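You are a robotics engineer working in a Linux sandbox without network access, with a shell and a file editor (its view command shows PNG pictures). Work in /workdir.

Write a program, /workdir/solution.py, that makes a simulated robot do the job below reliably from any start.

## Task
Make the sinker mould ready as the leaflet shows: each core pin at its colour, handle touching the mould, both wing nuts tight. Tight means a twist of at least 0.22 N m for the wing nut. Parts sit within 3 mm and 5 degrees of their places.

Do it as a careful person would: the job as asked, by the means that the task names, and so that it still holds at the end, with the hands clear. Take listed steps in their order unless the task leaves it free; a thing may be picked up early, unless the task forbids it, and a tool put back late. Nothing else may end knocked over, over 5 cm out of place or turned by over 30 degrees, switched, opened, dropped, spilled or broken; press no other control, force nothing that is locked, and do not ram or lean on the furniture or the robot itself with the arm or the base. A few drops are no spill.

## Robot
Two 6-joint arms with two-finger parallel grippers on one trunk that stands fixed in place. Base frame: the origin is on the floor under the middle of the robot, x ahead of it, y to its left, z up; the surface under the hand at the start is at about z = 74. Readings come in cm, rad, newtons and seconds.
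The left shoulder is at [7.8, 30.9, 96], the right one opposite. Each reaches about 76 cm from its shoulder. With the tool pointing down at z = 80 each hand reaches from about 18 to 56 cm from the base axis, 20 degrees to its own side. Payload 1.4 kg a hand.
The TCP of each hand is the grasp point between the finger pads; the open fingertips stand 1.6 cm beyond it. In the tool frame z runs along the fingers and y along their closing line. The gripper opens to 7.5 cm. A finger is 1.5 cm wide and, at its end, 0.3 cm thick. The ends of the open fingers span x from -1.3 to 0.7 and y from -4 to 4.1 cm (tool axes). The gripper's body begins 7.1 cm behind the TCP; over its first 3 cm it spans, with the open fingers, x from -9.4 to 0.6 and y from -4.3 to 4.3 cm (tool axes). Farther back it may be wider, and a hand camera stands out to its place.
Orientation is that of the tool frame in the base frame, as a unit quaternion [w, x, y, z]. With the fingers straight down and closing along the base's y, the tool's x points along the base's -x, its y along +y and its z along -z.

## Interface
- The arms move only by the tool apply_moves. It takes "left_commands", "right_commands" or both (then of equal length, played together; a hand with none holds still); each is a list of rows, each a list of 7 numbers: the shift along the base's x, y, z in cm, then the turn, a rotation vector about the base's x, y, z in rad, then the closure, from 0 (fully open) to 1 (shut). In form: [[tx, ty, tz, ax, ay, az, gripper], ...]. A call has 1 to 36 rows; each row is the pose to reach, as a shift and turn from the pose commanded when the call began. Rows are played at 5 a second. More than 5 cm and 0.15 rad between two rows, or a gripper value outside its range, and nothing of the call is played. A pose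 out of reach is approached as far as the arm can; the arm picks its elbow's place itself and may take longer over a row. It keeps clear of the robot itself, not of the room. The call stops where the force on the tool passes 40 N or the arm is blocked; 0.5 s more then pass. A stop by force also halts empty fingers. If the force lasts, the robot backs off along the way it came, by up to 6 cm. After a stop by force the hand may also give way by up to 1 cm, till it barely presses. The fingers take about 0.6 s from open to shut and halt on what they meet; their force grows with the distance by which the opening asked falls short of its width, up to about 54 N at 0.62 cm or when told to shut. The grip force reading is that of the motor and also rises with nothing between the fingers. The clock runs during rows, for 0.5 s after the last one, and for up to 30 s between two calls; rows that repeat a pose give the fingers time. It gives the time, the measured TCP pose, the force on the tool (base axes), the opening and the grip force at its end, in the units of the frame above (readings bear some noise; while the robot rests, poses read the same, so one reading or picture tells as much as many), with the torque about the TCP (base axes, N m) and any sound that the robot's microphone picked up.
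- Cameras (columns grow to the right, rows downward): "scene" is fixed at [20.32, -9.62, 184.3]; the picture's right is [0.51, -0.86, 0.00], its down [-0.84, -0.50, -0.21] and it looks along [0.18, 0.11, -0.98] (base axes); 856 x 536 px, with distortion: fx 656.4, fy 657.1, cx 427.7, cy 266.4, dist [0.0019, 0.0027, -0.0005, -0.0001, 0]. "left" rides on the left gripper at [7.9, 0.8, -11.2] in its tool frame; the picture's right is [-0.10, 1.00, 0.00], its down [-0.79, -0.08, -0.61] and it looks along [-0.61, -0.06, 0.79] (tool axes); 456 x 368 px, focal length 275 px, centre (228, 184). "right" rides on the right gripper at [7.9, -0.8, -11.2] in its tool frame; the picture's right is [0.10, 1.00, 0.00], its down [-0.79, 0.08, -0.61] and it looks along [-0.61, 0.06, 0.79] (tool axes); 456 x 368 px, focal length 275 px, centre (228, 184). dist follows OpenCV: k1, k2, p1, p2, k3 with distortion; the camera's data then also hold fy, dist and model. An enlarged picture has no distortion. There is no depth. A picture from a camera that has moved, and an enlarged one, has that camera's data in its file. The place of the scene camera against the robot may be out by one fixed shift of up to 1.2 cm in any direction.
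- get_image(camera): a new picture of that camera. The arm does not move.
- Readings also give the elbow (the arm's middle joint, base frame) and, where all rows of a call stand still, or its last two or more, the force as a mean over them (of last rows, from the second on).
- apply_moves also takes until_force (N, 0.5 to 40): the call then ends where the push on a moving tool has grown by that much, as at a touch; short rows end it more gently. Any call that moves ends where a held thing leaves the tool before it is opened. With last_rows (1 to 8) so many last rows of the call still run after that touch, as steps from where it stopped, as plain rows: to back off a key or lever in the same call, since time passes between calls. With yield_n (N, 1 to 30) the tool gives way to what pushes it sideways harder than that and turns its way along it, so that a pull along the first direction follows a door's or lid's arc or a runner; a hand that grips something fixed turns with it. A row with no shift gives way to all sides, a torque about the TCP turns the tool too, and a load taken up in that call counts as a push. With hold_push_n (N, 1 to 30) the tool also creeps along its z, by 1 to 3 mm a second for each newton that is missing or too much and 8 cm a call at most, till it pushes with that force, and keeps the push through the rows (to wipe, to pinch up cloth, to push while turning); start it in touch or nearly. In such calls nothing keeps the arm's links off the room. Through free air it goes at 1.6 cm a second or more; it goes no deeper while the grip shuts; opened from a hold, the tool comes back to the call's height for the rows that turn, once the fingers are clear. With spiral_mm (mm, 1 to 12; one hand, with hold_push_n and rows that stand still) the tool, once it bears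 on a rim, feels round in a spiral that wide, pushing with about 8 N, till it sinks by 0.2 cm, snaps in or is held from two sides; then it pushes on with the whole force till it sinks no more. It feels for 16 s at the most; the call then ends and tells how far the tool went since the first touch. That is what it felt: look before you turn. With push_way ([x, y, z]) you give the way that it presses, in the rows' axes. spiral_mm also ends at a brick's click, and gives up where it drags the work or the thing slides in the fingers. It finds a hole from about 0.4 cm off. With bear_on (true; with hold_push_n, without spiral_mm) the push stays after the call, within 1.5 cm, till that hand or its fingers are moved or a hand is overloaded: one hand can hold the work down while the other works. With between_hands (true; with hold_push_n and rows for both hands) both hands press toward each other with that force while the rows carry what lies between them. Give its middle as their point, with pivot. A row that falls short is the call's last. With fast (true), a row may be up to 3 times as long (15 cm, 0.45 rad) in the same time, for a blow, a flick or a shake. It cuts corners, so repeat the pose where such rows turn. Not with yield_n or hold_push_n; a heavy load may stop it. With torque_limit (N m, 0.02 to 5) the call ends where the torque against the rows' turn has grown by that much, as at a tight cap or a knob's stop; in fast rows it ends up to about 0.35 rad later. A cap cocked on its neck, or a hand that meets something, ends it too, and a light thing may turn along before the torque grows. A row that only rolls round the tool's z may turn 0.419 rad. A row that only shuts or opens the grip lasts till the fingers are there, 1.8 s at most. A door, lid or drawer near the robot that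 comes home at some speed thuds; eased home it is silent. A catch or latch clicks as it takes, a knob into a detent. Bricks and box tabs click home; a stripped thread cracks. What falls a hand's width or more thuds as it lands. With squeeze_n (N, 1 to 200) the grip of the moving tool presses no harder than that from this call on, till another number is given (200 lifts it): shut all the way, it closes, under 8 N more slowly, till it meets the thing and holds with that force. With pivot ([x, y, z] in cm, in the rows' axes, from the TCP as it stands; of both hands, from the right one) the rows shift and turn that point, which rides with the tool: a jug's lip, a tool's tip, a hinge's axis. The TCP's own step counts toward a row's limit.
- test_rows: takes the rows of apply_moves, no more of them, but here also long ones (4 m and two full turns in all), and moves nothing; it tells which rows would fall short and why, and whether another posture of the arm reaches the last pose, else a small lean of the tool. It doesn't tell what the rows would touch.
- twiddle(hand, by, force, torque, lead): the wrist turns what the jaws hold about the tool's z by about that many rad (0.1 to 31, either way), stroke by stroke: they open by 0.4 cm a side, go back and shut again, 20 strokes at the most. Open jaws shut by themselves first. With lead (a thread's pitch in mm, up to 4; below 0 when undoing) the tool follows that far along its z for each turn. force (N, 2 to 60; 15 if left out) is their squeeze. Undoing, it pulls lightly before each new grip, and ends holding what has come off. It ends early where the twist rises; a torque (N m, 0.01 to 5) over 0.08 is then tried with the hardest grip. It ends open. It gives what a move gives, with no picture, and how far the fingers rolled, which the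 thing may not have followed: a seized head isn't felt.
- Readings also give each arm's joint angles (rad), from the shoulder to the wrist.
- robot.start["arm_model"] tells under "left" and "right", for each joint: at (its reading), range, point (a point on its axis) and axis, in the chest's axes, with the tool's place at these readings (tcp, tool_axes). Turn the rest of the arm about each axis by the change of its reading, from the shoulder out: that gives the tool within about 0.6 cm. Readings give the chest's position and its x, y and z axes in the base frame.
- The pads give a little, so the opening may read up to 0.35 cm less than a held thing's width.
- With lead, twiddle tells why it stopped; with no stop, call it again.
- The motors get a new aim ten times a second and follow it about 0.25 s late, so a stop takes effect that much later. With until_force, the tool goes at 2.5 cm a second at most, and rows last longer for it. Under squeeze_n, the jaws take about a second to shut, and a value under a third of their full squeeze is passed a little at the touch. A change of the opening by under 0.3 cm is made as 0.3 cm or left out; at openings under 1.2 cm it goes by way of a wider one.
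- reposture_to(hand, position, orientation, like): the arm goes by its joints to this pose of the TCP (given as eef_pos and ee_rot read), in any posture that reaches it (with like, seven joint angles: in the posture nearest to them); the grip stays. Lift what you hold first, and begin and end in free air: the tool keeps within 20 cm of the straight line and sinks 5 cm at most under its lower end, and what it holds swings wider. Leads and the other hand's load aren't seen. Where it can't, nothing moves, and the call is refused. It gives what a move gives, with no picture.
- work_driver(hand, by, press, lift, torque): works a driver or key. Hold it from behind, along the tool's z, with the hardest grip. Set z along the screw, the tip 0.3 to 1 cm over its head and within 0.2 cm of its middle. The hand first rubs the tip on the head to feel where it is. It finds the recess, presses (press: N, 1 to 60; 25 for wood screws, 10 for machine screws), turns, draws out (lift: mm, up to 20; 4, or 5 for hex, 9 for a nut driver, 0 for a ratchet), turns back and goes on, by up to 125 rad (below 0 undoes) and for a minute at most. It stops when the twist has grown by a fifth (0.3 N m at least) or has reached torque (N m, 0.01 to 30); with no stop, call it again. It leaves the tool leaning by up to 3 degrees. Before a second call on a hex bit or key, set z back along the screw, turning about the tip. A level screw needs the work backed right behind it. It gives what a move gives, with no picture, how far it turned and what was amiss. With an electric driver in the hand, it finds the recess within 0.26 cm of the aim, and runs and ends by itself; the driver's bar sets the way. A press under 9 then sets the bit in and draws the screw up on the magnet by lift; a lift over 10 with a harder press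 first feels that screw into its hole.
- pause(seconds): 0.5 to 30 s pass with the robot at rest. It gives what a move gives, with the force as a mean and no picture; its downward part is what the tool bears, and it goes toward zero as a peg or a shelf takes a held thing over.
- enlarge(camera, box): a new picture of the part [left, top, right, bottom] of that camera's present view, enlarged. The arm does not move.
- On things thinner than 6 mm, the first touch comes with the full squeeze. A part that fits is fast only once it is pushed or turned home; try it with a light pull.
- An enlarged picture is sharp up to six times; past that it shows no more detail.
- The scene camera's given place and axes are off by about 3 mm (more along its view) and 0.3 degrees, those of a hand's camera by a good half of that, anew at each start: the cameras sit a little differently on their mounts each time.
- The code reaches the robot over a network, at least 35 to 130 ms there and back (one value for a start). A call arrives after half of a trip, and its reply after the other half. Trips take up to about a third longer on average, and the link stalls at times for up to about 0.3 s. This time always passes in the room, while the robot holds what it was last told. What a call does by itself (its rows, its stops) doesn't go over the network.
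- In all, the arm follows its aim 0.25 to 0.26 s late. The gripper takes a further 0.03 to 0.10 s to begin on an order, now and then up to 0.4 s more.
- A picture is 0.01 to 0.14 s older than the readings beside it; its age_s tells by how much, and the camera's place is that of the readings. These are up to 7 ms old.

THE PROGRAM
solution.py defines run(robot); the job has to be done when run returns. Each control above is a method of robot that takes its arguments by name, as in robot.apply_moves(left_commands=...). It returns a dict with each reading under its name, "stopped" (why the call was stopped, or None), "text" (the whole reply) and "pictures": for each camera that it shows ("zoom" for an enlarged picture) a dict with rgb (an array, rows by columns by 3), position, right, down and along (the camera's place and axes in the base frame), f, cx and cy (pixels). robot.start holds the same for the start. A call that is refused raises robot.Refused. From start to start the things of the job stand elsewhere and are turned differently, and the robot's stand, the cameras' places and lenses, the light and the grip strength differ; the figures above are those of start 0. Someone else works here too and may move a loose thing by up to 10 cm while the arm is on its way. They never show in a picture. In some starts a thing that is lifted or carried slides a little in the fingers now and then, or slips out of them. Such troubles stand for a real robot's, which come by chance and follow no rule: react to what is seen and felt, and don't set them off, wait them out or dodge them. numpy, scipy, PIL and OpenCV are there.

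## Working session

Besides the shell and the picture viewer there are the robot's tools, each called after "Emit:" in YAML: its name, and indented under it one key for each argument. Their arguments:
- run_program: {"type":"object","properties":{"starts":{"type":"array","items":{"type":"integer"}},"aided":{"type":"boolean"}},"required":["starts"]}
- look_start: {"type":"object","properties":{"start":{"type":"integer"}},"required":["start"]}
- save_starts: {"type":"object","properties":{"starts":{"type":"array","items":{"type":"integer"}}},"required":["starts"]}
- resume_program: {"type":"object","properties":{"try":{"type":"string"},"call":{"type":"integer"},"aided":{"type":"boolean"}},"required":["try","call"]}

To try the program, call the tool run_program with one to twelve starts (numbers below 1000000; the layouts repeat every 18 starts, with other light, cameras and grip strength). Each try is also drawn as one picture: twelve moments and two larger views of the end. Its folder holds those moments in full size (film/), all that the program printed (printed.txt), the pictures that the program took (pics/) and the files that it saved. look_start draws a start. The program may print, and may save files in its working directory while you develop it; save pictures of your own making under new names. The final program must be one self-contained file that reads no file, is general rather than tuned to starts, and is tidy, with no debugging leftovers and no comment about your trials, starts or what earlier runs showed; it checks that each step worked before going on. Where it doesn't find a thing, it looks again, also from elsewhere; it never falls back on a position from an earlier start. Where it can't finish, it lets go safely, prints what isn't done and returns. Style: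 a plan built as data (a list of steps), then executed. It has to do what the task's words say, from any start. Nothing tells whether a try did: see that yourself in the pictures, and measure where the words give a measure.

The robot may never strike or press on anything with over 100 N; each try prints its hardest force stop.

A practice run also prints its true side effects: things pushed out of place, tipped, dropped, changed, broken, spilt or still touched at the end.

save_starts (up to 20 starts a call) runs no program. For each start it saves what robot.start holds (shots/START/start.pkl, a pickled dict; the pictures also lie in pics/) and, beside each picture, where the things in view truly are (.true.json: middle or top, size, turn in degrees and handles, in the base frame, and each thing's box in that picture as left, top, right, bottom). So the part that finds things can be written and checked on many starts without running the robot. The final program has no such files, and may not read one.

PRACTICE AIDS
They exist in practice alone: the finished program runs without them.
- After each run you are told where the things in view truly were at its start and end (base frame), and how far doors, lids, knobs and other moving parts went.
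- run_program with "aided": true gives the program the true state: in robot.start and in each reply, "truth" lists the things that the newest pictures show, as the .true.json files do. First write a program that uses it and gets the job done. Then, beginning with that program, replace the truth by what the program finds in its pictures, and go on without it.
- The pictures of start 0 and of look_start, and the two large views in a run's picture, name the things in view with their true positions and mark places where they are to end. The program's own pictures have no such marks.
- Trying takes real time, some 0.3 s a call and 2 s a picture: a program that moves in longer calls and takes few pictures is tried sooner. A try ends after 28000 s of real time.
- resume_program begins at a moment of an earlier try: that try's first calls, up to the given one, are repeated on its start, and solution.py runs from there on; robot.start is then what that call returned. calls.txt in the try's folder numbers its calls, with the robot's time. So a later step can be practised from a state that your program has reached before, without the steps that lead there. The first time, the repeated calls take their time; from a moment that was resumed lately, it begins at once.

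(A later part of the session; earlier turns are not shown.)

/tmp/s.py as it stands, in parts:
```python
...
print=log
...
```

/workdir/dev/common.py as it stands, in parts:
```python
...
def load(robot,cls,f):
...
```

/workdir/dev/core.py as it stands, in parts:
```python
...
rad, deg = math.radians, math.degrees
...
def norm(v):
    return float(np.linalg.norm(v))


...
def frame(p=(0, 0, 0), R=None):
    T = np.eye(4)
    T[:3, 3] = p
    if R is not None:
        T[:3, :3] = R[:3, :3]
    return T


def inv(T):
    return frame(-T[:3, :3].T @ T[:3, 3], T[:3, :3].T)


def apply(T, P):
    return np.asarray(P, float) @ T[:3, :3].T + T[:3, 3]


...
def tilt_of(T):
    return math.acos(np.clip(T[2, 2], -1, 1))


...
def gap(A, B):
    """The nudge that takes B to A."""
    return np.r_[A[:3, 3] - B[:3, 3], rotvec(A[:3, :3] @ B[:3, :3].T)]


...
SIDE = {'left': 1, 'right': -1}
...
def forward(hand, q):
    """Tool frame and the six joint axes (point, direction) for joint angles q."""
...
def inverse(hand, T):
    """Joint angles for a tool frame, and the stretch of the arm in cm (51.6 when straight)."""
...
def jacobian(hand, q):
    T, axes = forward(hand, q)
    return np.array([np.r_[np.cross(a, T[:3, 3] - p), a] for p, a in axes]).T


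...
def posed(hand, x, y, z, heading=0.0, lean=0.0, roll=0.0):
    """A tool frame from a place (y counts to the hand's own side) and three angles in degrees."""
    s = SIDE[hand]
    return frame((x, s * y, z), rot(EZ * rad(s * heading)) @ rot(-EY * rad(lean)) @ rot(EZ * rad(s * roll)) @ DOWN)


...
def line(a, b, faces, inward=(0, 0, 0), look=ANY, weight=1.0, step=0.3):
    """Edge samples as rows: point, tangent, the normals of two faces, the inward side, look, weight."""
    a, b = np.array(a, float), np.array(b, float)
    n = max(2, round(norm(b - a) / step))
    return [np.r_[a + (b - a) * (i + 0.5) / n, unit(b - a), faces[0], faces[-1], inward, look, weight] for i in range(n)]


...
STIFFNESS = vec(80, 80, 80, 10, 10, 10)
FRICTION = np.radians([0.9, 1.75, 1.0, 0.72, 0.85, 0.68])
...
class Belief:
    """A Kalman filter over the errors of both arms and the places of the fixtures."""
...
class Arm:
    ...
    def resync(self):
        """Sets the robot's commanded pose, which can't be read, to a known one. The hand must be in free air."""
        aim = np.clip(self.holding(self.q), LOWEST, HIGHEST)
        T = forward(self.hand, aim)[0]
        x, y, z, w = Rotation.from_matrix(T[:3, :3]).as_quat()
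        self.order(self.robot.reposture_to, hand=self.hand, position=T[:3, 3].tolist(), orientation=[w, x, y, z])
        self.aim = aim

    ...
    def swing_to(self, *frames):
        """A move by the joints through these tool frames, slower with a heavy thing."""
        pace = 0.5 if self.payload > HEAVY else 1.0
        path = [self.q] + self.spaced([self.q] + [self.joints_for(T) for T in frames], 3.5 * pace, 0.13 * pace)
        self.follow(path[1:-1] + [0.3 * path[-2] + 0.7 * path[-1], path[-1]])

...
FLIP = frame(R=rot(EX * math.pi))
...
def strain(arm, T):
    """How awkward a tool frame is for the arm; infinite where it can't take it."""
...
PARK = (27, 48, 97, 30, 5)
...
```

View /tmp/m.png

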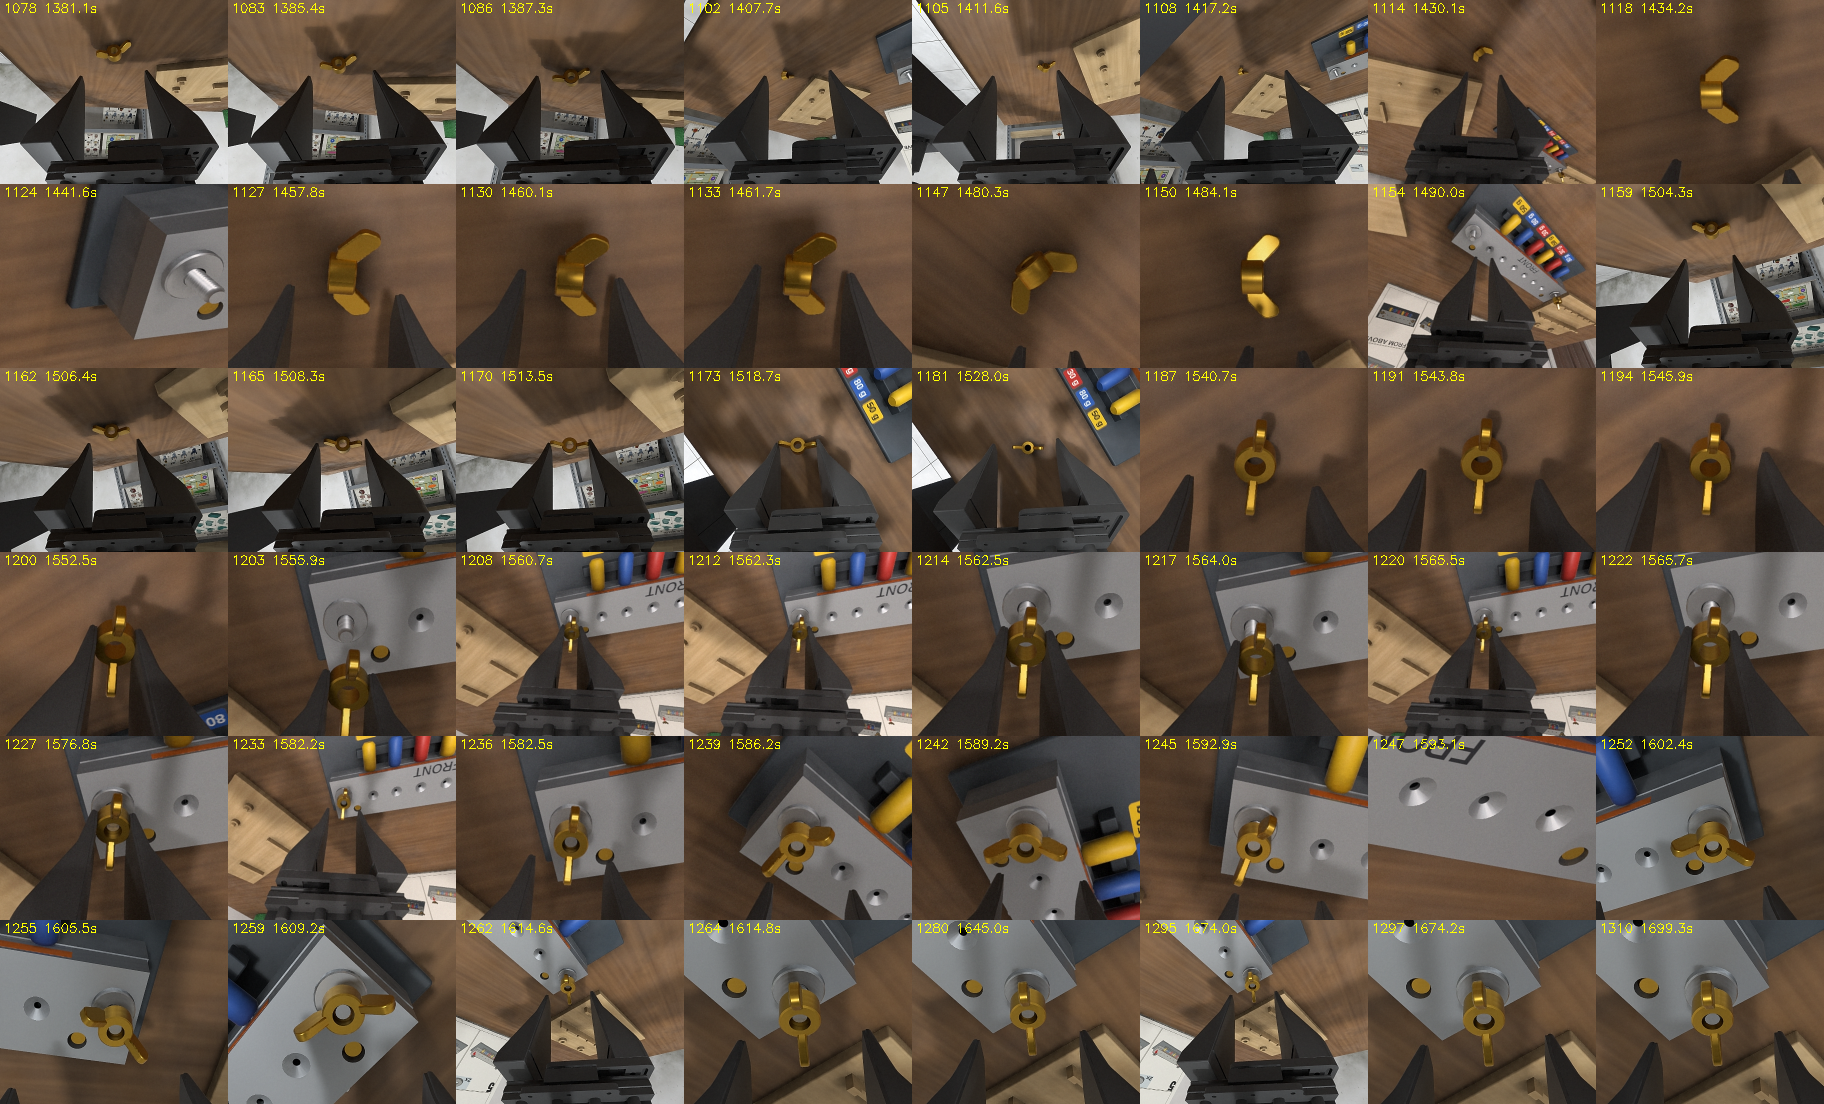

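```bash
cd /workdir/dev; cat xr.py | head -120; cat S L
```

```text
exec(open('/workdir/dev/common.py').read())
print=log
def trace(cls,name,after=lambda s,r,*a:'',before=None):
    f=getattr(cls,name)
    def g(s,*a,**k):
        if before:log('>',name,before(s,*a))
        t=time.process_time()
        try:r=f(s,*a,**k)
        except Trouble as e:log('X',name,repr(e));raise
        log('<',name,after(s,r,*a),'cpu %.0f'%(time.process_time()-t) if time.process_time()-t>3 else '');return r
    setattr(cls,name,g)
def key(p):return p.name.split()[0]
def held(s,arm):return f"{where(s,arm)} {[t for t in tru(key(s.holding)) if norm(vec(*t[0])-s.placed(arm)[:3,3])<3.5]}" if s.holding else ''
def pose(p):return p and f'{p.name} {p.middle().round(1)} tilt {deg(tilt_of(p.T)):.0f} yaw {deg(yaw_of(p.T)):.0f}'
trace(Job,'plan_route',lambda s,r,*a:f'{pose(r[0])} {mv(r[1].move)} goal lean {deg(tilt_of(r[1].move.goal@inv(r[0].T)@r[1].move.pick@FLIP)):.0f} stop {None if r[1].stop is None else r[1].stop[:3,3]}')
trace(Job,'pick',lambda s,r,p,m:f'w {m.arm.width} held {s.held[:3,3]} vs plan {gap(s.held,inv(m.pick)@STATE["pT"])}',lambda s,p,m:STATE.update(pT=p.T) or '')
trace(Job,'align',lambda s,r,arm,*a:held(s,arm))
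trace(Job,'touched',lambda s,r,arm,pt,sunk:f'sunk {sunk:.2f} '+held(s,arm))
trace(Job,'engage',lambda s,r,arm,*a:held(s,arm))
trace(Job,'sink',lambda s,r,arm,*a:held(s,arm))
trace(Job,'set_down',lambda s,r,*a:[pose(p) for p in s.parts if not p.home and p.middle()[0]<45 and p.middle()[2]<75.6 and abs(p.middle()[1])<28])
trace(Job,'press',lambda s,r,*a:tru('top'))
trace(Job,'miss',lambda s,r,arm,p:f'{p.name} {None if r is None else "GONE" if r is GONE else str(r[:3])+str(np.degrees(r[3:]).round(1))} {[t for t in tru(key(p)) if norm(vec(*t[0])-p.local[:3,3])<2.2]}')
trace(Job,'take_hold',lambda s,r,w,n,e:f'{w.arm.hand} {deg(r):.0f} deg lean {deg(tilt_of(w.arm.tool()@FLIP)):.0f} w {w.arm.width} z {n.local[2,3]:.2f} yaw {deg(yaw_of(n.local))%180:.0f} {[t for t in tru("nut") if t[0][0]*n.local[0,3]>0]}')
trace(Job,'turn_nut',lambda s,r,a,*x:f'{r} T {a.torque} {tru("nut") if r else ""}')
trace(Job,'take_stock',lambda s,r:f'{r}\n   '+'\n   '.join(pose(p) for p in s.parts if 'pin' not in p.name))
trace(Job,'drag',lambda s,r,arm,f,pt,way,play:f'{arm.hand} {f.name} {pt} {way} play {play:.1f} lean {deg(tilt_of(arm.tool()@FLIP)):.0f} -> {f.T[:2,3]} {deg(yaw_of(f.T)):.0f} F {arm.force}')
trace(Job,'find_leaflet',lambda s,r:f'{apply(inv(s.mould.T),s.leaflet[:3,3])} {deg(yaw_of(inv(s.mould.T)@s.leaflet)):.0f}')
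trace(Job,'check_fixtures',lambda s,r,F:f'{F[0].T[:2,3]} {deg(yaw_of(F[0].T)):.1f} {[(t["centre"],t["yaw"]) for t in STATE["truth"] if F[0].name in t["name"] and "top" not in t["name"]]}')
for n in('comes_up','recover','put_aside','mend','locate','move_aside','refind'):
    if hasattr(Job,n):trace(Job,n,lambda s,r,*a:r)
END=[1e9];_unc=Job.clear_mould
def uncover(s,step):
    if not s.holding:save(s,'before '+step.title)
    if STATE['calls']>END[0]:raise RuntimeError('enough')
    return _unc(s,step)
Job.clear_mould=uncover
_run,_Job,_stock=run,Job,Job.take_stock
def take_stock(s):
    if not getattr(s,'colours',None):s.colours=_stock(s)
    return s.colours
Job.take_stock=take_stock
def run(robot):
    global Job
    hook(robot)
    if robot.start['time_s']>0:
        C=open('/workdir/dev/resume.txt').read().split()
        def fit_(c):
            R=[r[2] for r in pickle.load(open('/workdir/runs/'+c.split('/')[0]+'/rec.pkl','rb'))[:int(c.split('/ck')[1].split('.')[0])] if 'time_s' in r[2]][-1]
            return sum(norm(vec(*R[h+'_eef_pos'])-robot.start[h+'_eef_pos']) for h in SIDE)
        c=min(C,key=fit_);B=load(robot,_Job,'/workdir/runs/'+c.split(':')[0]);END[0]=STATE['calls']+int((c+':9999').split(':')[1])
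        class M(type):
            def __call__(c,r):return B
        Job=M('Job',(_Job,),{})
    try:_run(robot)
    except Exception:builtins.print(traceback.format_exc()[-300:]);log(traceback.format_exc())
    finish();LOG.flush()
    L=open('log.txt').read().split('\n');builtins.print('\n'.join([l[:150] for l in L if '] X ' in l][:0]+[l[:150] for l in L[-2:]]))
trace(Job,'regrip',lambda s,r,p,*a:f'{p.name} {r} {tru(key(p))}')
_settle=Arm.settle
def settle(s,T,point=(0,0,0),*a,**k):
    r=_settle(s,T,point,*a,**k)
    if r==8:log('UNSETTLED',sys._getframe(1).f_code.co_name,apply(T,point)-apply(s.tool(),point),a[:2])
    return r
import sys
Arm.settle=settle
_cf=Job.check_fixtures
def check_fixtures(s,F):
    if sys._getframe(1).f_code.co_name=='look_over':log('LOOKOVER unseen',[f.name for f in s.active.seen])
    return _cf(s,F)
Job.check_fixtures=check_fixtures
_drag=Job.drag
def drag(s,arm,f,*a):
    r=_drag(s,arm,f,*a);log('tip in fixture',apply(inv(f.T),apply(arm.tool(),(0,0,1.6))));return r
Job.drag=drag
trace(Job,'push_home',lambda s,r,p:f'{p.name} {s.active.hand} {sorted((t[0][0],t[0][1]) for t in tru("pin"))}')
_lt=Arm.line_to
def line_to(s,T,pace=1.2,free=True):
    _lt(s,T,pace,free)
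    if sys._getframe(1).f_code.co_name=='push_home':
        B=sys._getframe(1).f_locals['self'];log('pushed to',apply(inv(B.mould.T),apply(s.tool(),(0,0,1.6))),s.force,f'lean {deg(tilt_of(s.tool()@FLIP)):.0f}')
Arm.line_to=line_to
#!/usr/bin/env python
"S run: one line a step, with the troubles"
import sys,glob,re
for d in sorted(glob.glob(f'/workdir/runs/{sys.argv[1]}*')):
    out=[];last=None;cnt={}
    def flush():
        if cnt:out.append('('+','.join(f'{k}{v}' for k,v in cnt.items())+')');cnt.clear()
    for l in open(d+'/log.txt'):
        m=re.match(r'\[(\d+) (\d+)s\] (.*)',l)
        if not m:
            if 'Error' in l:out.append('\n  '+l.strip())
            continue
        n,t,x=m.groups()
        x=re.sub(r'stops so far: \d+, the hardest at \d+ N( / )?','',x)
        if re.match(r'  ! \w+ *$',x):continue
        if 'out of reach' in x:cnt['oor']=cnt.get('oor',0)+1;continue
        if x.startswith('CHECKPOINT'):
            flush();w=x.split()[2:] or ["dd","dd"];out.append(f"{n}:{w[-1] if 'groove' in x else w[0][0]+w[1][0]+('T' if 'tight' in x else '')}")
        elif x.startswith('< '):
            k=x.split()[1]
            if k in('touched','set_down','press','regrip','take_hold','drag','check_fixtures','put_aside'):cnt[k[:5]]=cnt.get(k[:5],0)+1
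        elif x.startswith('recognise'):cnt['rec']=cnt.get('rec',0)+1
        elif x.startswith('SURPRISE'):cnt['SURP']=cnt.get('SURP',0)+1
        elif x.startswith('  !'):
            if 'torque' in x:cnt['tq']=cnt.get('tq',0)+1
            else:flush();out.append(f'\n  {n} {x[4:110]}\n  ')
        elif not x.startswith(('  ','>','X ')):flush();out.append(f'\n  {n} {x[:140]}\n  ')
    flush();print('==',d.split('/')[-1],f'{n} calls {t}s\n  '+re.sub(r'\n\s*\n','\n',' '.join(out)).rstrip()[:2200])
#!/bin/bash
# L run-number [from-call] [to-call] [filter]: condensed log
f=$(ls -d /workdir/runs/$1 /workdir/runs/$1* 2>/dev/null | head -1)/log.txt
awk -v a=${2:-0} -v b=${3:-99999} '{if(match($0,/^\[[0-9]+/))n=substr($0,2,RLENGTH-1)+0; if(n>=a&&n<=b)print}' $f | grep -v -E "stops so far: [0-9]+, the hardest at [0-9]+ N *$" | grep -v -E "${4:-  (fix|sight)|> pick}" | cut -c1-${W:-190} | head -${N:-70}
```

```bash
cd /workdir/runs; grep -h -i -E "miss|regrip|mend" 073_start600/printed.txt | cut -c1-170 | head -70
```

```text
(no output)
```

```bash
cd /workdir/runs; for d in 066_* 073_*; do echo $d $(grep -E "< regrip" $d/log.txt | awk '{print $5,$6}' | sort | uniq -c | tr '\n' ';'); done; grep -h -E "< (miss|regrip|align) " 073_start600/log.txt | grep -B3 -A12 "red pin" | grep -E "red pin|regrip" | cut -c1-170 | head -50
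```

```text
066_start541 1 top True;
066_start543 1 top True;
066_start546 1 top True;
066_start547 1 top True;
066_start548 1 red pin; 1 top True;
066_start552 1 top True;
066_start553 1 red pin; 1 top True; 1 yellow pin;
066_start555 1 top True;
066_start557 1 top True;
066_start566 1 top True;
066_start571 1 top True;
066_start573 1 top True;
073_start600 8 red pin; 1 top True; 2 yellow pin;
073_start601 1 top True;
073_start602 1 top True;
073_start603
073_start604
073_start605 1 top True; 1 yellow pin;
073_start606
073_start607 1 red pin; 2 top True;
073_start608
073_start609 1 yellow pin;
073_start610
073_start611 1 top True;
[432 357s] < miss red pin [ 0.05 -0.    0.01][-1.3 -0.7  0.5] [] 
[523 404s] < miss red pin [0.23 0.   0.03][ 1.4 -0.3  0.2] [] 
[526 405s] < miss red pin [ 0.22 -0.11  0.2 ][ 0.4 -0.4 -1. ] [] 
[529 407s] < miss red pin [ 0.24 -0.03  0.07][ 0.1  1.1 -0.1] [] 
[532 408s] < miss red pin [ 0.17 -0.09  0.23][ 2.9 -0.3  0. ] [] 
[650 470s] < miss red pin [ 0.03 -0.02  0.04][-0.7 -0.2  0.4] [] 
[652 471s] < miss red pin [ 0.12 -0.1   0.28][ 2.   0.8 -1.4] [] 
[655 472s] < miss red pin [ 0.18 -0.06  0.15][ 0.7 -0.8 -0.6] [] 
[658 474s] < miss red pin [ 0.25 -0.05  0.08][ 0.4  0.8 -0.2] [] 
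[661 475s] < miss red pin [ 0.17 -0.08  0.21][3.1 0.3 0.2] [] 
[692 490s] < regrip red pin True  
[693 490s] < miss red pin [ 0.32  0.06 -0.03][-2.4 -0.1  1.3] [] 
[696 492s] < miss red pin [ 0.21  0.12 -0.17][-0.2  0.3  2.3] [] 
[699 493s] < miss red pin [ 0.16  0.07 -0.2 ][ 2.1 -0.5  1. ] [] 
[702 497s] < miss red pin [ 0.29  0.09 -0.05][-0.1 -0.4  2.2] [] 
[725 507s] < regrip red pin True  
[726 507s] < miss red pin [ 0.24  0.07 -0.03][ 1.8 -0.4  1.3] [] 
[729 509s] < miss red pin [ 0.16  0.09 -0.13][-0.3  0.2  2.6] [] 
[732 511s] < miss red pin [ 0.12  0.04 -0.14][ 3.  -0.4  1.1] [] 
[735 512s] < miss red pin [ 0.22  0.06 -0.04][-0.2 -0.1  2.2] [] 
[758 522s] < regrip red pin True  
[759 522s] < miss red pin [ 0.3   0.07 -0.03][ 1.5 -0.4  1.5] [] 
[762 523s] < miss red pin [ 0.2   0.09 -0.16][-0.3  0.2  2.7] [] 
[765 525s] < miss red pin [ 0.15  0.05 -0.17][ 2.2 -0.5  1.7] [] 
[768 526s] < miss red pin [ 0.25  0.06 -0.04][ 0.  -0.2  2.6] [] 
[793 537s] < regrip red pin True  
[794 537s] < miss red pin [ 0.29  0.08 -0.04][ 1.5 -0.4  2.2] [] 
[797 539s] < miss red pin [ 0.19  0.11 -0.15][0.9 0.  3.2] [] 
[800 540s] < miss red pin [ 0.15  0.04 -0.18][ 3.  -0.6  2.1] [] 
[803 542s] < miss red pin [ 0.26  0.08 -0.05][ 0.  -0.2  3.5] [] 
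[833 555s] < regrip red pin True  
[834 555s] < miss red pin [ 0.28  0.07 -0.04][ 0.8 -0.4  2.3] [] 
[837 557s] < miss red pin [ 0.18  0.1  -0.15][0.2 0.1 3.5] [] 
[840 558s] < miss red pin [ 0.13  0.05 -0.16][ 2.8 -0.5  2.3] [] 
[843 560s] < miss red pin [ 0.26  0.08 -0.04][ 0.  -0.5  3.5] [] 
[954 660s] < miss red pin [ 0.03 -0.03  0.04][-1.8  0.3 -0.3] [] 
[959 662s] < miss red pin [ 0.18 -0.13  0.23][-1.2 -0.2  0.5] [] 
[962 664s] < miss red pin [ 0.22 -0.11  0.2 ][-1.1  0.8  0.7] [] 
[965 665s] < miss red pin [ 0.3  -0.04  0.09][0.2 1.3 1.9] [] 
[968 667s] < miss red pin [ 0.19 -0.06  0.26][ 2.6 -0.4  2.5] [] 
[1003 684s] < miss red pin [ 0.02 -0.02  0.02][-1.9  0.6 -0.2] [] 
[1005 685s] < miss red pin [ 0.14 -0.19  0.28][-0.6  1.  -0.9] [] 
[1008 686s] < miss red pin [ 0.23 -0.11  0.21][-0.7  1.2  0.9] [] 
[1011 688s] < miss red pin [ 0.28 -0.04  0.08][-0.1  1.4  1.9] [] 
[1014 689s] < miss red pin [ 0.18 -0.08  0.25][ 3.6 -0.2  3. ] [] 
[1150 816s] < regrip top True  
[1156 819s] < miss red pin [ 0.01 -0.11 -0.02][-1.1  0.9  1.7] [] 
[1193 838s] < regrip yellow pin True  
[1195 839s] < miss red pin [ 0.02 -0.41 -0.01][-1.1 -0.8 -0.3] [] 
[1198 840s] < miss red pin [-0.01 -0.38 -0.02][-1.8  0.2 -0.2] [] 
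```

```bash
cd /workdir/dev; cat r; sed -n 1,200p p20_arm.py | head -90; ls ../runs/074_start620/pics | sed -n '1,5p'; ls ../runs/074_start620/pics | grep -c json; grep CHECKPOINT ../runs/073_start600/log.txt | head -20
```

```text
#!/bin/bash
PYTHONPATH=/workdir/dev:$PYTHONPATH exec python "$@"
# ---------------------------------------------------------------- arm kinematics

DOWN = np.diag([-1.0, 1.0, -1.0])
SIDE = {'left': 1, 'right': -1}
UPPER, FORE, WRIST, TOOL = 26.4, vec(24.5, 0, 6), 7.4, vec(4.4, 0, 16.63)


def shoulder(hand):
    return vec(6, 30 * SIDE[hand], 96)


def forward(hand, q):
    """Tool frame and the six joint axes (point, direction) for joint angles q."""
    p, R, axes = shoulder(hand), np.eye(3), []
    links = ((vec(0, 0, 0), EZ), (vec(2, 0, 0), EY), (UPPER * EZ, EY), (FORE, EY), (-WRIST * EZ, EX), (vec(0, 0, 0), -EZ))
    for angle, (link, axis) in zip(q, links):
        p = p + R @ link
        axes.append((p, R @ axis))
        R = R @ rot(axis * angle)
    R = R @ DOWN
    return frame(p + R @ TOOL, R), axes


def inverse(hand, T):
    """Joint angles for a tool frame, and the stretch of the arm in cm (51.6 when straight)."""
    W = T[:3, 3] - T[:3, :3] @ TOOL - shoulder(hand)
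    swing = math.atan2(W[1], W[0])
    Q = rot(-EZ * swing) @ T[:3, :3]
    pitch, side = math.atan2(Q[0, 2], -Q[2, 2]), math.asin(np.clip(Q[1, 2], -1, 1))
    r, h = math.hypot(W[0], W[1]) - 2 - WRIST * math.sin(pitch), W[2] + WRIST * math.cos(pitch)
    span, fore = math.hypot(r, h), norm(FORE)
    up = math.atan2(h, r) + math.acos(np.clip((UPPER ** 2 + span ** 2 - fore ** 2) / (2 * UPPER * span), -1, 1))
    rise = math.atan2(h - UPPER * math.sin(up), r - UPPER * math.cos(up)) - math.atan2(FORE[2], FORE[0])
    Q = (rot(-EY * pitch) @ rot(EX * side) @ DOWN).T @ Q
    q2 = math.pi / 2 - up
    return vec(swing, q2, -rise - q2, rise - pitch, side, math.atan2(Q[1, 0], Q[0, 0])), span


def jacobian(hand, q):
    T, axes = forward(hand, q)
    return np.array([np.r_[np.cross(a, T[:3, 3] - p), a] for p, a in axes]).T


def gravity(hand, q, payload):
    """Rough torques of the arm's weight on the joints, in N m."""
    T, axes = forward(hand, q)
    p = [point for point, _ in axes]
    masses = (((p[1] + p[2]) / 2, 1.2, 1), ((p[2] + p[3]) / 2, 1.0, 2), ((p[3] + p[4]) / 2, 0.45, 3), (p[4], 0.35, 4),
              (apply(T, (-4.4, 0, -10)), 0.75, 5), (T[:3, 3], payload, 5))
    moments = [sum(m * (at - point) for at, m, link in masses if link >= j) for j, point in enumerate(p)]
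    return np.array([0.0981 * (m[0] * a[1] - m[1] * a[0]) for m, (_, a) in zip(moments, axes)])


def posed(hand, x, y, z, heading=0.0, lean=0.0, roll=0.0):
    """A tool frame from a place (y counts to the hand's own side) and three angles in degrees."""
    s = SIDE[hand]
    return frame((x, s * y, z), rot(EZ * rad(s * heading)) @ rot(-EY * rad(lean)) @ rot(EZ * rad(s * roll)) @ DOWN)
000_left.json
000_left.png
000_right.json
000_right.png
000_scene.json
746
[111 172s] CHECKPOINT before mould within reach for the dowels
[188 228s] CHECKPOINT before left dowel in its hole
[234 260s] CHECKPOINT before right dowel in its hole
[314 301s] CHECKPOINT before mould within reach for the pins
[314 301s] CHECKPOINT before blue pin in groove 1
[365 326s] CHECKPOINT before red pin in groove 2
[432 357s] CHECKPOINT before yellow pin in groove 3
[475 379s] CHECKPOINT before red pin in groove 4
[532 408s] CHECKPOINT before blue pin in groove 5
[600 442s] CHECKPOINT before yellow pin in groove 6
[642 466s] CHECKPOINT before top within reach
[642 466s] CHECKPOINT before top on the mould
[977 671s] CHECKPOINT before top on the mould
[1359 931s] CHECKPOINT before clamp board in its place
[1359 931s] CHECKPOINT before left washer on its stud
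[1422 975s] CHECKPOINT before right washer on its stud
[1480 1015s] CHECKPOINT before left nut on its stud
[1533 1056s] CHECKPOINT before right nut on its stud
[1588 1097s] CHECKPOINT before left nut tight
[1784 1290s] CHECKPOINT before right nut tight
```

```bash
cd /workdir/dev; cat > t56.py <<'E'
"t56 try from to: joint angles behind the wide pictures of a try"
import sys,glob,os,json
from core import *
d=glob.glob(f'/workdir/runs/{sys.argv[1]}*')[0];calls=[l.split() for l in open(d+'/calls.txt')]
P=sorted((f for f in glob.glob(d+'/pics/*.png') if '/000_' not in f),key=lambda f:int(os.path.basename(f).split('_')[0]))
C=[c for c in calls if c[-1] in('get_image','enlarge')][-len(P):]
def cam(j):
    U,_,V=np.linalg.svd(np.array([j['right'],j['down'],j['along']]).T);return frame(j['position'],U@V)
import pickle
for c,p in zip(C,P):
    if c[-1]=='get_image' and int(sys.argv[2])<=int(c[0])<=int(sys.argv[3]):
        hand=os.path.basename(p).split('_')[1].split('.')[0];s=SIDE[hand]
        j=json.load(open(p[:-4]+'.json'))
        lens=cam(dict(position=[7.9,.8*s,-11.2],right=[-.1*s,1,0],down=[-.79,-.08*s,-.61],along=[-.61,-.06*s,.79]))
        T=cam(j)@inv(lens);q=inverse(hand,T)[0];J=jacobian(hand,q);J[:3]/=100
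        F=np.linalg.inv(J.T)@np.diag(FRICTION*STIFFNESS)
        print(c[0],hand,T[:3,3].round(1),np.degrees(q).round(0),'lean %.0f'%deg(tilt_of(T@FLIP)),'F %.0f'%max(norm(F[:3]@np.array(sg)) for sg in itertools.product((-1,1),repeat=6)))
E
cat ../runs/074_start620/pics/$(ls ../runs/074_start620/pics | grep -E "left.json" | sed -n 30p); ./r t56.py 074_start620 866 1175
```

```text
{"position": [19.37, 4.06, 105.61], "right": [0.4886, 0.8723, -0.0174], "down": [0.7043, -0.3826, 0.598], "along": [0.515, -0.3044, -0.8013], "f": 274.9, "cx": 228.0, "cy": 184.0, "age_s": 0.034}867 right [43.7 -5.8 85.5] [ 33.  45. -21. -33.   1.  -0.] lean 8 F 23
870 right [ 52.6 -47.2  80. ] [-22.  64. -43. -24.  -7.  56.] lean 7 F 37
874 right [ 52.4 -47.3  78.2] [-22.  65. -41. -26.  -7.  57.] lean 7 F 35
877 right [ 52.3 -47.2  76.4] [-22.  66. -39. -30.  -7.  56.] lean 7 F 33
883 right [ 52.4 -47.2  79. ] [-22.  65. -42. -25.  -7.  56.] lean 7 F 36
886 right [ 31.  -18.3  77.2] [  24.   10.   71. -119.    4.   -6.] lean 38 F 21
894 right [ 32.1 -17.9  79.8] [  24.    3.   69. -111.    4.   -7.] lean 40 F 20
897 right [ 30.6 -18.2  86.2] [ 29.  15.  25. -40.   1. -24.] lean 1 F 16
900 right [ 30.6 -17.7  86.2] [ 22.  16.  24. -39.   1.  25.] lean 2 F 16
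903 right [ 31.2 -18.8  80.3] [  9.  24.  33. -51.  11.  65.] lean 13 F 16
912 right [ 31.2 -18.8  77.9] [  9.  27.  35. -57.  11.  66.] lean 13 F 16
915 right [ 31.2 -18.7  77.2] [  9.  29.  35. -58.  12.  66.] lean 13 F 16
922 right [ 31.4 -18.6  80.5] [  9.  24.  33. -51.  12.  65.] lean 13 F 16
925 right [29.5 -0.1 79.1] [ 51.  40.   5. -49.   1.   4.] lean 5 F 17
934 right [29.3 -0.3 80.5] [ 51.  38.   4. -46.   1.   3.] lean 4 F 17
939 left [27.6  0.5 79.1] [-58.  20.  43. -96.  11.  -6.] lean 34 F 16
942 left [28.1  0.4 77.6] [ -59.   24.   43. -100.   15.   -5.] lean 36 F 15
948 left [28.3  0.3 76.5] [ -59.   26.   44. -104.   15.   -5.] lean 37 F 16
955 left [27.8 -0.3 79.7] [-60.  20.  42. -96.  15.  -6.] lean 36 F 15
958 left [42.9 -5.3 86.9] [-43.  49. -29. -40.  -1.   0.] lean 20 F 26
967 left [37.3  8.5 95.3] [-34.  25. -12. -23.  -2.   0.] lean 9 F 20
969 left [45.6 35.3 92.3] [  8.  31. -13. -27.  -1.  -0.] lean 9 F 21
973 right [ 43.5 -29.3  92.2] [  1.  24.  -3. -31.   1.   0.] lean 10 F 18
974 right [ 43.5 -29.3  92.2] [  1.  24.  -3. -31.   1.   0.] lean 10 F 18
977 right [43.8 -5.6 86.6] [ 33.  44. -22. -32.   0.  -0.] lean 10 F 23
984 right [28.1 -1.1 90.1] [ 69.  28.   5. -30. -25. -60.] lean 25 F 18
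987 right [44.1 -5.8 86.9] [ 33.  44. -21. -33.  -0.  -1.] lean 10 F 23
992 left [27.6 -0.3 79.5] [-59.  27.  27. -74.  13.  -8.] lean 23 F 15
996 left [28.4  0.2 77.8] [-58.  29.  29. -79.  13.  -8.] lean 25 F 15
999 left [28.3  0.2 76.4] [-58.  31.  30. -81.  13.  -8.] lean 24 F 15
1015 left [28.3 -0.6 86.9] [-51.  36.  -7. -29.  -1. -25.] lean 1 F 19
1018 left [28.9 -1.7 87.1] [-56.  39. -13. -25.  -1.  26.] lean 2 F 21
1021 left [26.   0.1 94.3] [-52.  29. -13. -15.  -1. -29.] lean 1 F 21
1023 left [28.1  3.1 93.9] [-54.  28. -10. -15.  -1.  30.] lean 2 F 20
1025 left [31.  -4.9 86.6] [-53.  40. -13. -34.   3. -27.] lean 9 F 21
1028 left [32.3 -4.2 86.6] [-53.  40. -14. -34.  -6.  28.] lean 10 F 21
1035 left [37.3  8.4 95.3] [-34.  26. -12. -23.  -1.   0.] lean 9 F 20
1037 left [45.7 35.4 92.3] [  8.  31. -13. -27.  -1.   0.] lean 9 F 21
1041 right [ 43.5 -29.3  92.1] [  1.  24.  -2. -31.   1.   0.] lean 10 F 18
1042 right [ 43.5 -29.3  92.1] [  1.  24.  -2. -31.   1.   0.] lean 10 F 18
1045 right [43.7 -5.4 86.5] [ 33.  44. -22. -32.   1.  -0.] lean 9 F 23
1048 right [34.1 -7.  80.6] [ 41.  51. -15. -23.  -1.  -8.] lean 13 F 21
1052 right [34.1 -6.7 78.1] [ 41.  54. -14. -27.   0.  -9.] lean 13 F 21
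1056 right [34.  -6.7 77.5] [ 41.  54. -13. -29.   0.  -9.] lean 12 F 20
1062 right [34.1 -6.9 80.3] [ 41.  51. -15. -24.   0. -10.] lean 13 F 21
1065 right [ 31.  -18.2  78.7] [ 24.  22.  36. -63.   0.   6.] lean 5 F 15
1073 right [ 31.3 -18.   80.4] [ 24.  19.  34. -59.  -0.   6.] lean 5 F 15
1078 left [ 31.7 -16.4  79.6] [-58.  47.  -5. -76. -14.  12.] lean 36 F 19
1083 left [ 32.  -16.4  78.1] [-57.  50.  -6. -77. -16.   9.] lean 36 F 19
1086 left [ 31.5 -16.5  76.6] [-56.  52.  -5. -80. -19.   9.] lean 37 F 19
1102 left [ 26.7 -15.8  86.1] [-66.  49. -29. -37.   8. -29.] lean 19 F 26
1105 left [ 30.7 -15.1  86.3] [-60.  52. -34. -35. -11.  30.] lean 20 F 29
1108 left [ 22.8 -13.2  91.4] [-69.  39. -23. -30.  10. -35.] lean 18 F 24
1110 left [31.  -8.1 91.5] [-55.  37. -20. -32. -14.  36.] lean 20 F 23
1114 right [ 33.3 -25.8  86.2] [ 12.  16.  24. -39.   1. -25.] lean 2 F 16
1117 right [ 33.4 -24.5  86.3] [  7.  17.  23. -39.   1.  25.] lean 1 F 16
1123 right [ 33.7 -24.5  89.9] [  7.  14.  18. -31.   1.  25.] lean 1 F 16
1126 right [ 34.2 -25.5  80.4] [  4.  36.  14. -37.   4.  16.] lean 13 F 16
1129 right [ 34.1 -25.6  78. ] [  4.  39.  15. -41.   4.  15.] lean 13 F 16
1132 right [ 34.2 -25.4  77.3] [  4.  40.  15. -42.   4.  15.] lean 13 F 16
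1146 right [ 33.  -25.3  86.3] [ 13.  16.  24. -39.   1. -24.] lean 1 F 16
1149 right [ 33.1 -24.3  86.2] [  8.  16.  24. -39.   1.  25.] lean 1 F 16
1151 right [ 33.  -24.3  86.2] [  8.  16.  24. -39.   1.  25.] lean 1 F 16
1154 right [43.5 -5.2 86.5] [ 33.  44. -21. -33.   1.   0.] lean 10 F 23
1159 left [ 33.1 -24.   79.9] [-60.  59. -25. -71. -23.  41.] lean 43 F 25
1162 left [ 34.  -23.7  78.2] [-59.  62. -27. -72. -24.  41.] lean 43 F 25
1165 left [ 33.8 -23.9  76.6] [-59.  64. -27. -74. -24.  41.] lean 43 F 25
1170 left [ 33.9 -24.   79.4] [-59.  61. -28. -70. -25.  41.] lean 44 F 26
1173 left [29.  -0.5 78.6] [-68.  62. -22. -17.  23.  49.] lean 32 F 23
```

```bash
cd /workdir/runs; grep -l -E "robot's body" */log.txt */printed.txt 2>/dev/null | head -20; grep -h -E "robot's body" */log.txt | cut -c1-220 | head; echo; grep -h "out of reach" 06[0-9]*/log.txt 07*/log.txt | cut -c1-250 | head -20
```

```text
029_start16/log.txt
057_start163/log.txt
074_start620/printed.txt
[949 631s]   ! apply_moves left hand out of reach, approached as far as the arm can: row 1 (row 1: the arm would meet the robot's body; short by 1.7 cm and 0.0 rad)
[951 632s]   ! apply_moves left hand out of reach, approached as far as the arm can: row 1 (row 1: the arm would meet the robot's body; short by 5.5 cm and 0.384 rad)
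[953 633s]   ! apply_moves left hand out of reach, approached as far as the arm can: row 1 (row 1: the arm would meet the robot's body; short by 6.3 cm and 0.349 rad)
[955 633s]   ! apply_moves left hand out of reach, approached as far as the arm can: row 1 (row 1: the arm would meet the robot's body; short by 5.7 cm and 0.384 rad)
[957 634s]   ! apply_moves left hand out of reach, approached as far as the arm can: row 1 (row 1: the arm would meet the robot's body; short by 10.5 cm and 0.401 rad)
[959 634s]   ! apply_moves left hand out of reach, approached as far as the arm can: row 1 (row 1: the arm would meet the robot's body; short by 6.9 cm and 0.367 rad)
[961 635s]   ! apply_moves left hand out of reach, approached as far as the arm can: row 1 (row 1: the arm would meet the robot's body; short by 8.8 cm and 0.367 rad)
[438 771s]   ! apply_moves left hand out of reach, approached as far as the arm can: row 16 (row 16: the arm would meet the robot's body; short by 0.3 cm and 0.0 rad)
[446 801s]   ! apply_moves right hand out of reach, approached as far as the arm can: row 16 (row 16: the arm would meet the robot's body; short by 1.5 cm and 0.017 rad)
```

View /workdir/runs/074_start620/film/07_1181s.png

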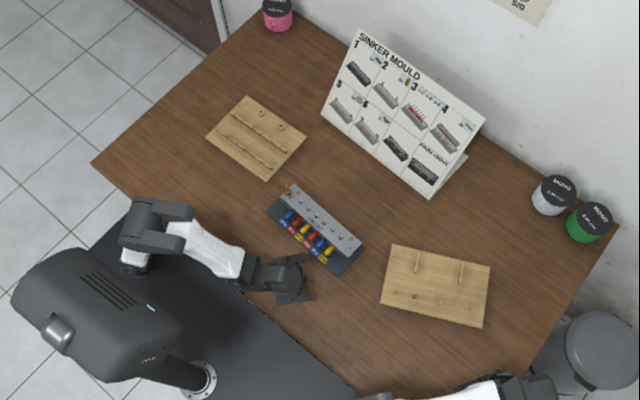

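```bash
cd /workdir/dev; cat build.py; cat > x57.py <<'E'
def run(robot):
    import pickle
    rng=np.random.default_rng(0);out=[];B=Belief()
    arms={h:Arm(robot,B,h) for h in SIDE}
    for h,arm in arms.items():
        arm.resync();arm.swing_to(posed(h,*PARK))
    for h,arm in arms.items():
        arm.swing_to(posed(h,38,12,92,-25,3));arm.resync();n=0
        while n<450:
            T=posed(h,rng.uniform(18,34),rng.uniform(-18,40),rng.uniform(76,92),rng.uniform(-100,60),rng.uniform(-20,48),rng.uniform(-70,70))
            if strain(arm,T)==math.inf:continue
            cam=apply(T,arm.lens[:3,3])
            if cam[0]>22 and T[0,3]>28:continue
            n+=1
            try:r=robot.test_rows(**{h+'_commands':[[*gap(T,forward(h,arm.aim)[0]).tolist(),0.0]]})['text']
            except robot.Refused as e:r='REF '+str(e)
            out.append((h,T,r))
        arm.swing_to(posed(h,*PARK))
    pickle.dump(out,open('probe.pkl','wb'))
    for o in out[:6]:print(o[2][:300])
E
python build.py x57.py
```

```text
"build.py [extra dev file]: concatenates the parts into ../solution.py"
import sys,glob
s=''
for f in sorted(glob.glob('/workdir/dev/p[0-9][0-9]_*.py')):
    t=open(f).read()
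    if 'p10' in f:t=t[t.index('# ---'):]
    s+=t.rstrip('\n')+('\n\n' if 'p00' in f else '\n\n\n')
s=s.rstrip('\n')+'\n'
open('/workdir/dev/core.py','w').write(s)
for f in sys.argv[1:]: s+='\n\n'+open(f).read()
open('/workdir/solution.py','w').write(s)
```

Emit:
run_program:
  starts: [620]
  aided: true

```text
start 620: the program ran to its end; ended at 111 s after 910 calls; force stops 0; side effects: none; picture: runs/075_start620/film.png
truly, at the start (base frame, cm): sinker mould middle [54.5, 4.5, 77.1], turned -93.0 degrees; blue core pin middle [53.5, 39.1, 76.8], turned -88.0 degrees; red core pin middle [53.4, 42.7, 76.8], turned -88.0 degrees; yellow core pin middle [53.3, 46.3, 76.8], turned -88.0 degrees; red core pin middle [53.8, 28.3, 76.8], turned -88.0 degrees; blue core pin middle [53.6, 35.5, 76.8], turned -88.0 degrees; yellow core pin middle [53.7, 31.9, 76.8], turned -88.0 degrees; brass dowel middle [61.9, 41.6, 76.6], turned 92.0 degrees; brass dowel middle [64.6, 9.2, 75.4], turned -52.0 degrees; mould top middle [56.1, -27.7, 76.9], turned -65.0 degrees; thick washer middle [43.7, -22.5, 76.1], turned 115.0 degrees; thick washer middle [45.9, -27.0, 76.1], turned 115.0 degrees; wing nut middle [47.5, -32.9, 76.2], turned -54.0 degrees; wing nut middle [52.3, -47.3, 74.8], turned -170.0 degrees; clamp board middle [52.1, -29.6, 75.2], turned -65.0 degrees; pin board middle [54.9, 37.4, 75.5], turned -88.0 degrees
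truly, at the end (base frame, cm): sinker mould middle [54.5, 4.5, 77.1], turned -93.0 degrees; blue core pin middle [53.5, 39.1, 76.8], turned -88.0 degrees; red core pin middle [53.4, 42.7, 76.8], turned -88.0 degrees; yellow core pin middle [53.3, 46.3, 76.8], turned -88.0 degrees; red core pin middle [53.8, 28.3, 76.8], turned -88.0 degrees; blue core pin middle [53.6, 35.5, 76.8], turned -88.0 degrees; yellow core pin middle [53.7, 31.9, 76.8], turned -88.0 degrees; brass dowel middle [61.9, 41.6, 76.6], turned 92.0 degrees; brass dowel middle [64.6, 9.2, 75.4], turned -52.0 degrees; mould top middle [56.1, -27.7, 76.9], turned -65.0 degrees; thick washer middle [43.7, -22.5, 76.1], turned 115.0 degrees; thick washer middle [45.9, -27.0, 76.1], turned 115.0 degrees; wing nut middle [47.5, -32.9, 76.2], turned -54.0 degrees; wing nut middle [52.3, -47.3, 74.8], turned -170.0 degrees; pin board middle [54.9, 37.4, 75.5], turned -88.0 degrees; clamp board middle [52.1, -29.6, 75.2], turned -65.0 degrees
every row is in reach
every row is in reach
every row is in reach
every row is in reach
every row is in reach
every row is in reach
```

```bash
cd /workdir/dev; python build.py; cat > t57.py <<'E'
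import pickle,re,collections
from core import *
import matplotlib;matplotlib.use('Agg');import matplotlib.pyplot as plt
E
cat > t57.py <<'E'
import pickle,re,collections
from core import *
D=pickle.load(open('/workdir/runs/075_start620/probe.pkl','rb'))
print(collections.Counter(re.sub(r'[\d.]+','#',r)[:130] for h,T,r in D))
def pts(h,T):
    q=inverse(h,T)[0];ax=forward(h,q)[1]
    return dict(cam=apply(T,(7.9,.8*SIDE[h],-11.2)),tcp=T[:3,3],w5=ax[4][0],w4=ax[3][0],elbow=ax[2][0],bodyL=apply(T,(-4.4,0,-8.6)))
bad=np.array(['body' in r for h,T,r in D]);P=[pts(h,T) for h,T,r in D]
im=np.full((1000,1500,3),255,np.uint8)
for k,name in enumerate(('cam','w5','tcp')):
    for b,p in zip(bad,P):
        x,y,z=p[name];c=(0,0,255) if b else (0,160,0)
        cv2.circle(im,(int(500*k+x*12),int(490-(z-72)*12)),2,c,-1);cv2.circle(im,(int(500*k+x*12),int(750-y*5)),2,c,-1)
    for x in range(0,41,5):cv2.line(im,(500*k+x*12,0),(500*k+x*12,1000),(200,200,200),1);cv2.putText(im,str(x),(500*k+x*12,505),0,.4,(0,0,0))
    for z in range(75,111,5):cv2.putText(im,str(z),(500*k,490-(z-72)*12),0,.4,(0,0,0))
    cv2.putText(im,name,(500*k+100,20),0,.7,(0,0,0))
cv2.imwrite('/tmp/m.png',im)
E
./r t57.py
```

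```text
Counter({'every row is in reach': 668, "right hand would fall short: row # (row #: the arm would meet the robot's body; short by # cm and # rad; no clear posture reaches ": 119, "left hand would fall short: row # (row #: the arm would meet the robot's body; short by # cm and # rad; no clear posture reaches t": 112, "right hand would fall short: row # (row #: the arm would meet the robot's body; short by # cm and # rad; another posture of the ar": 1})
```

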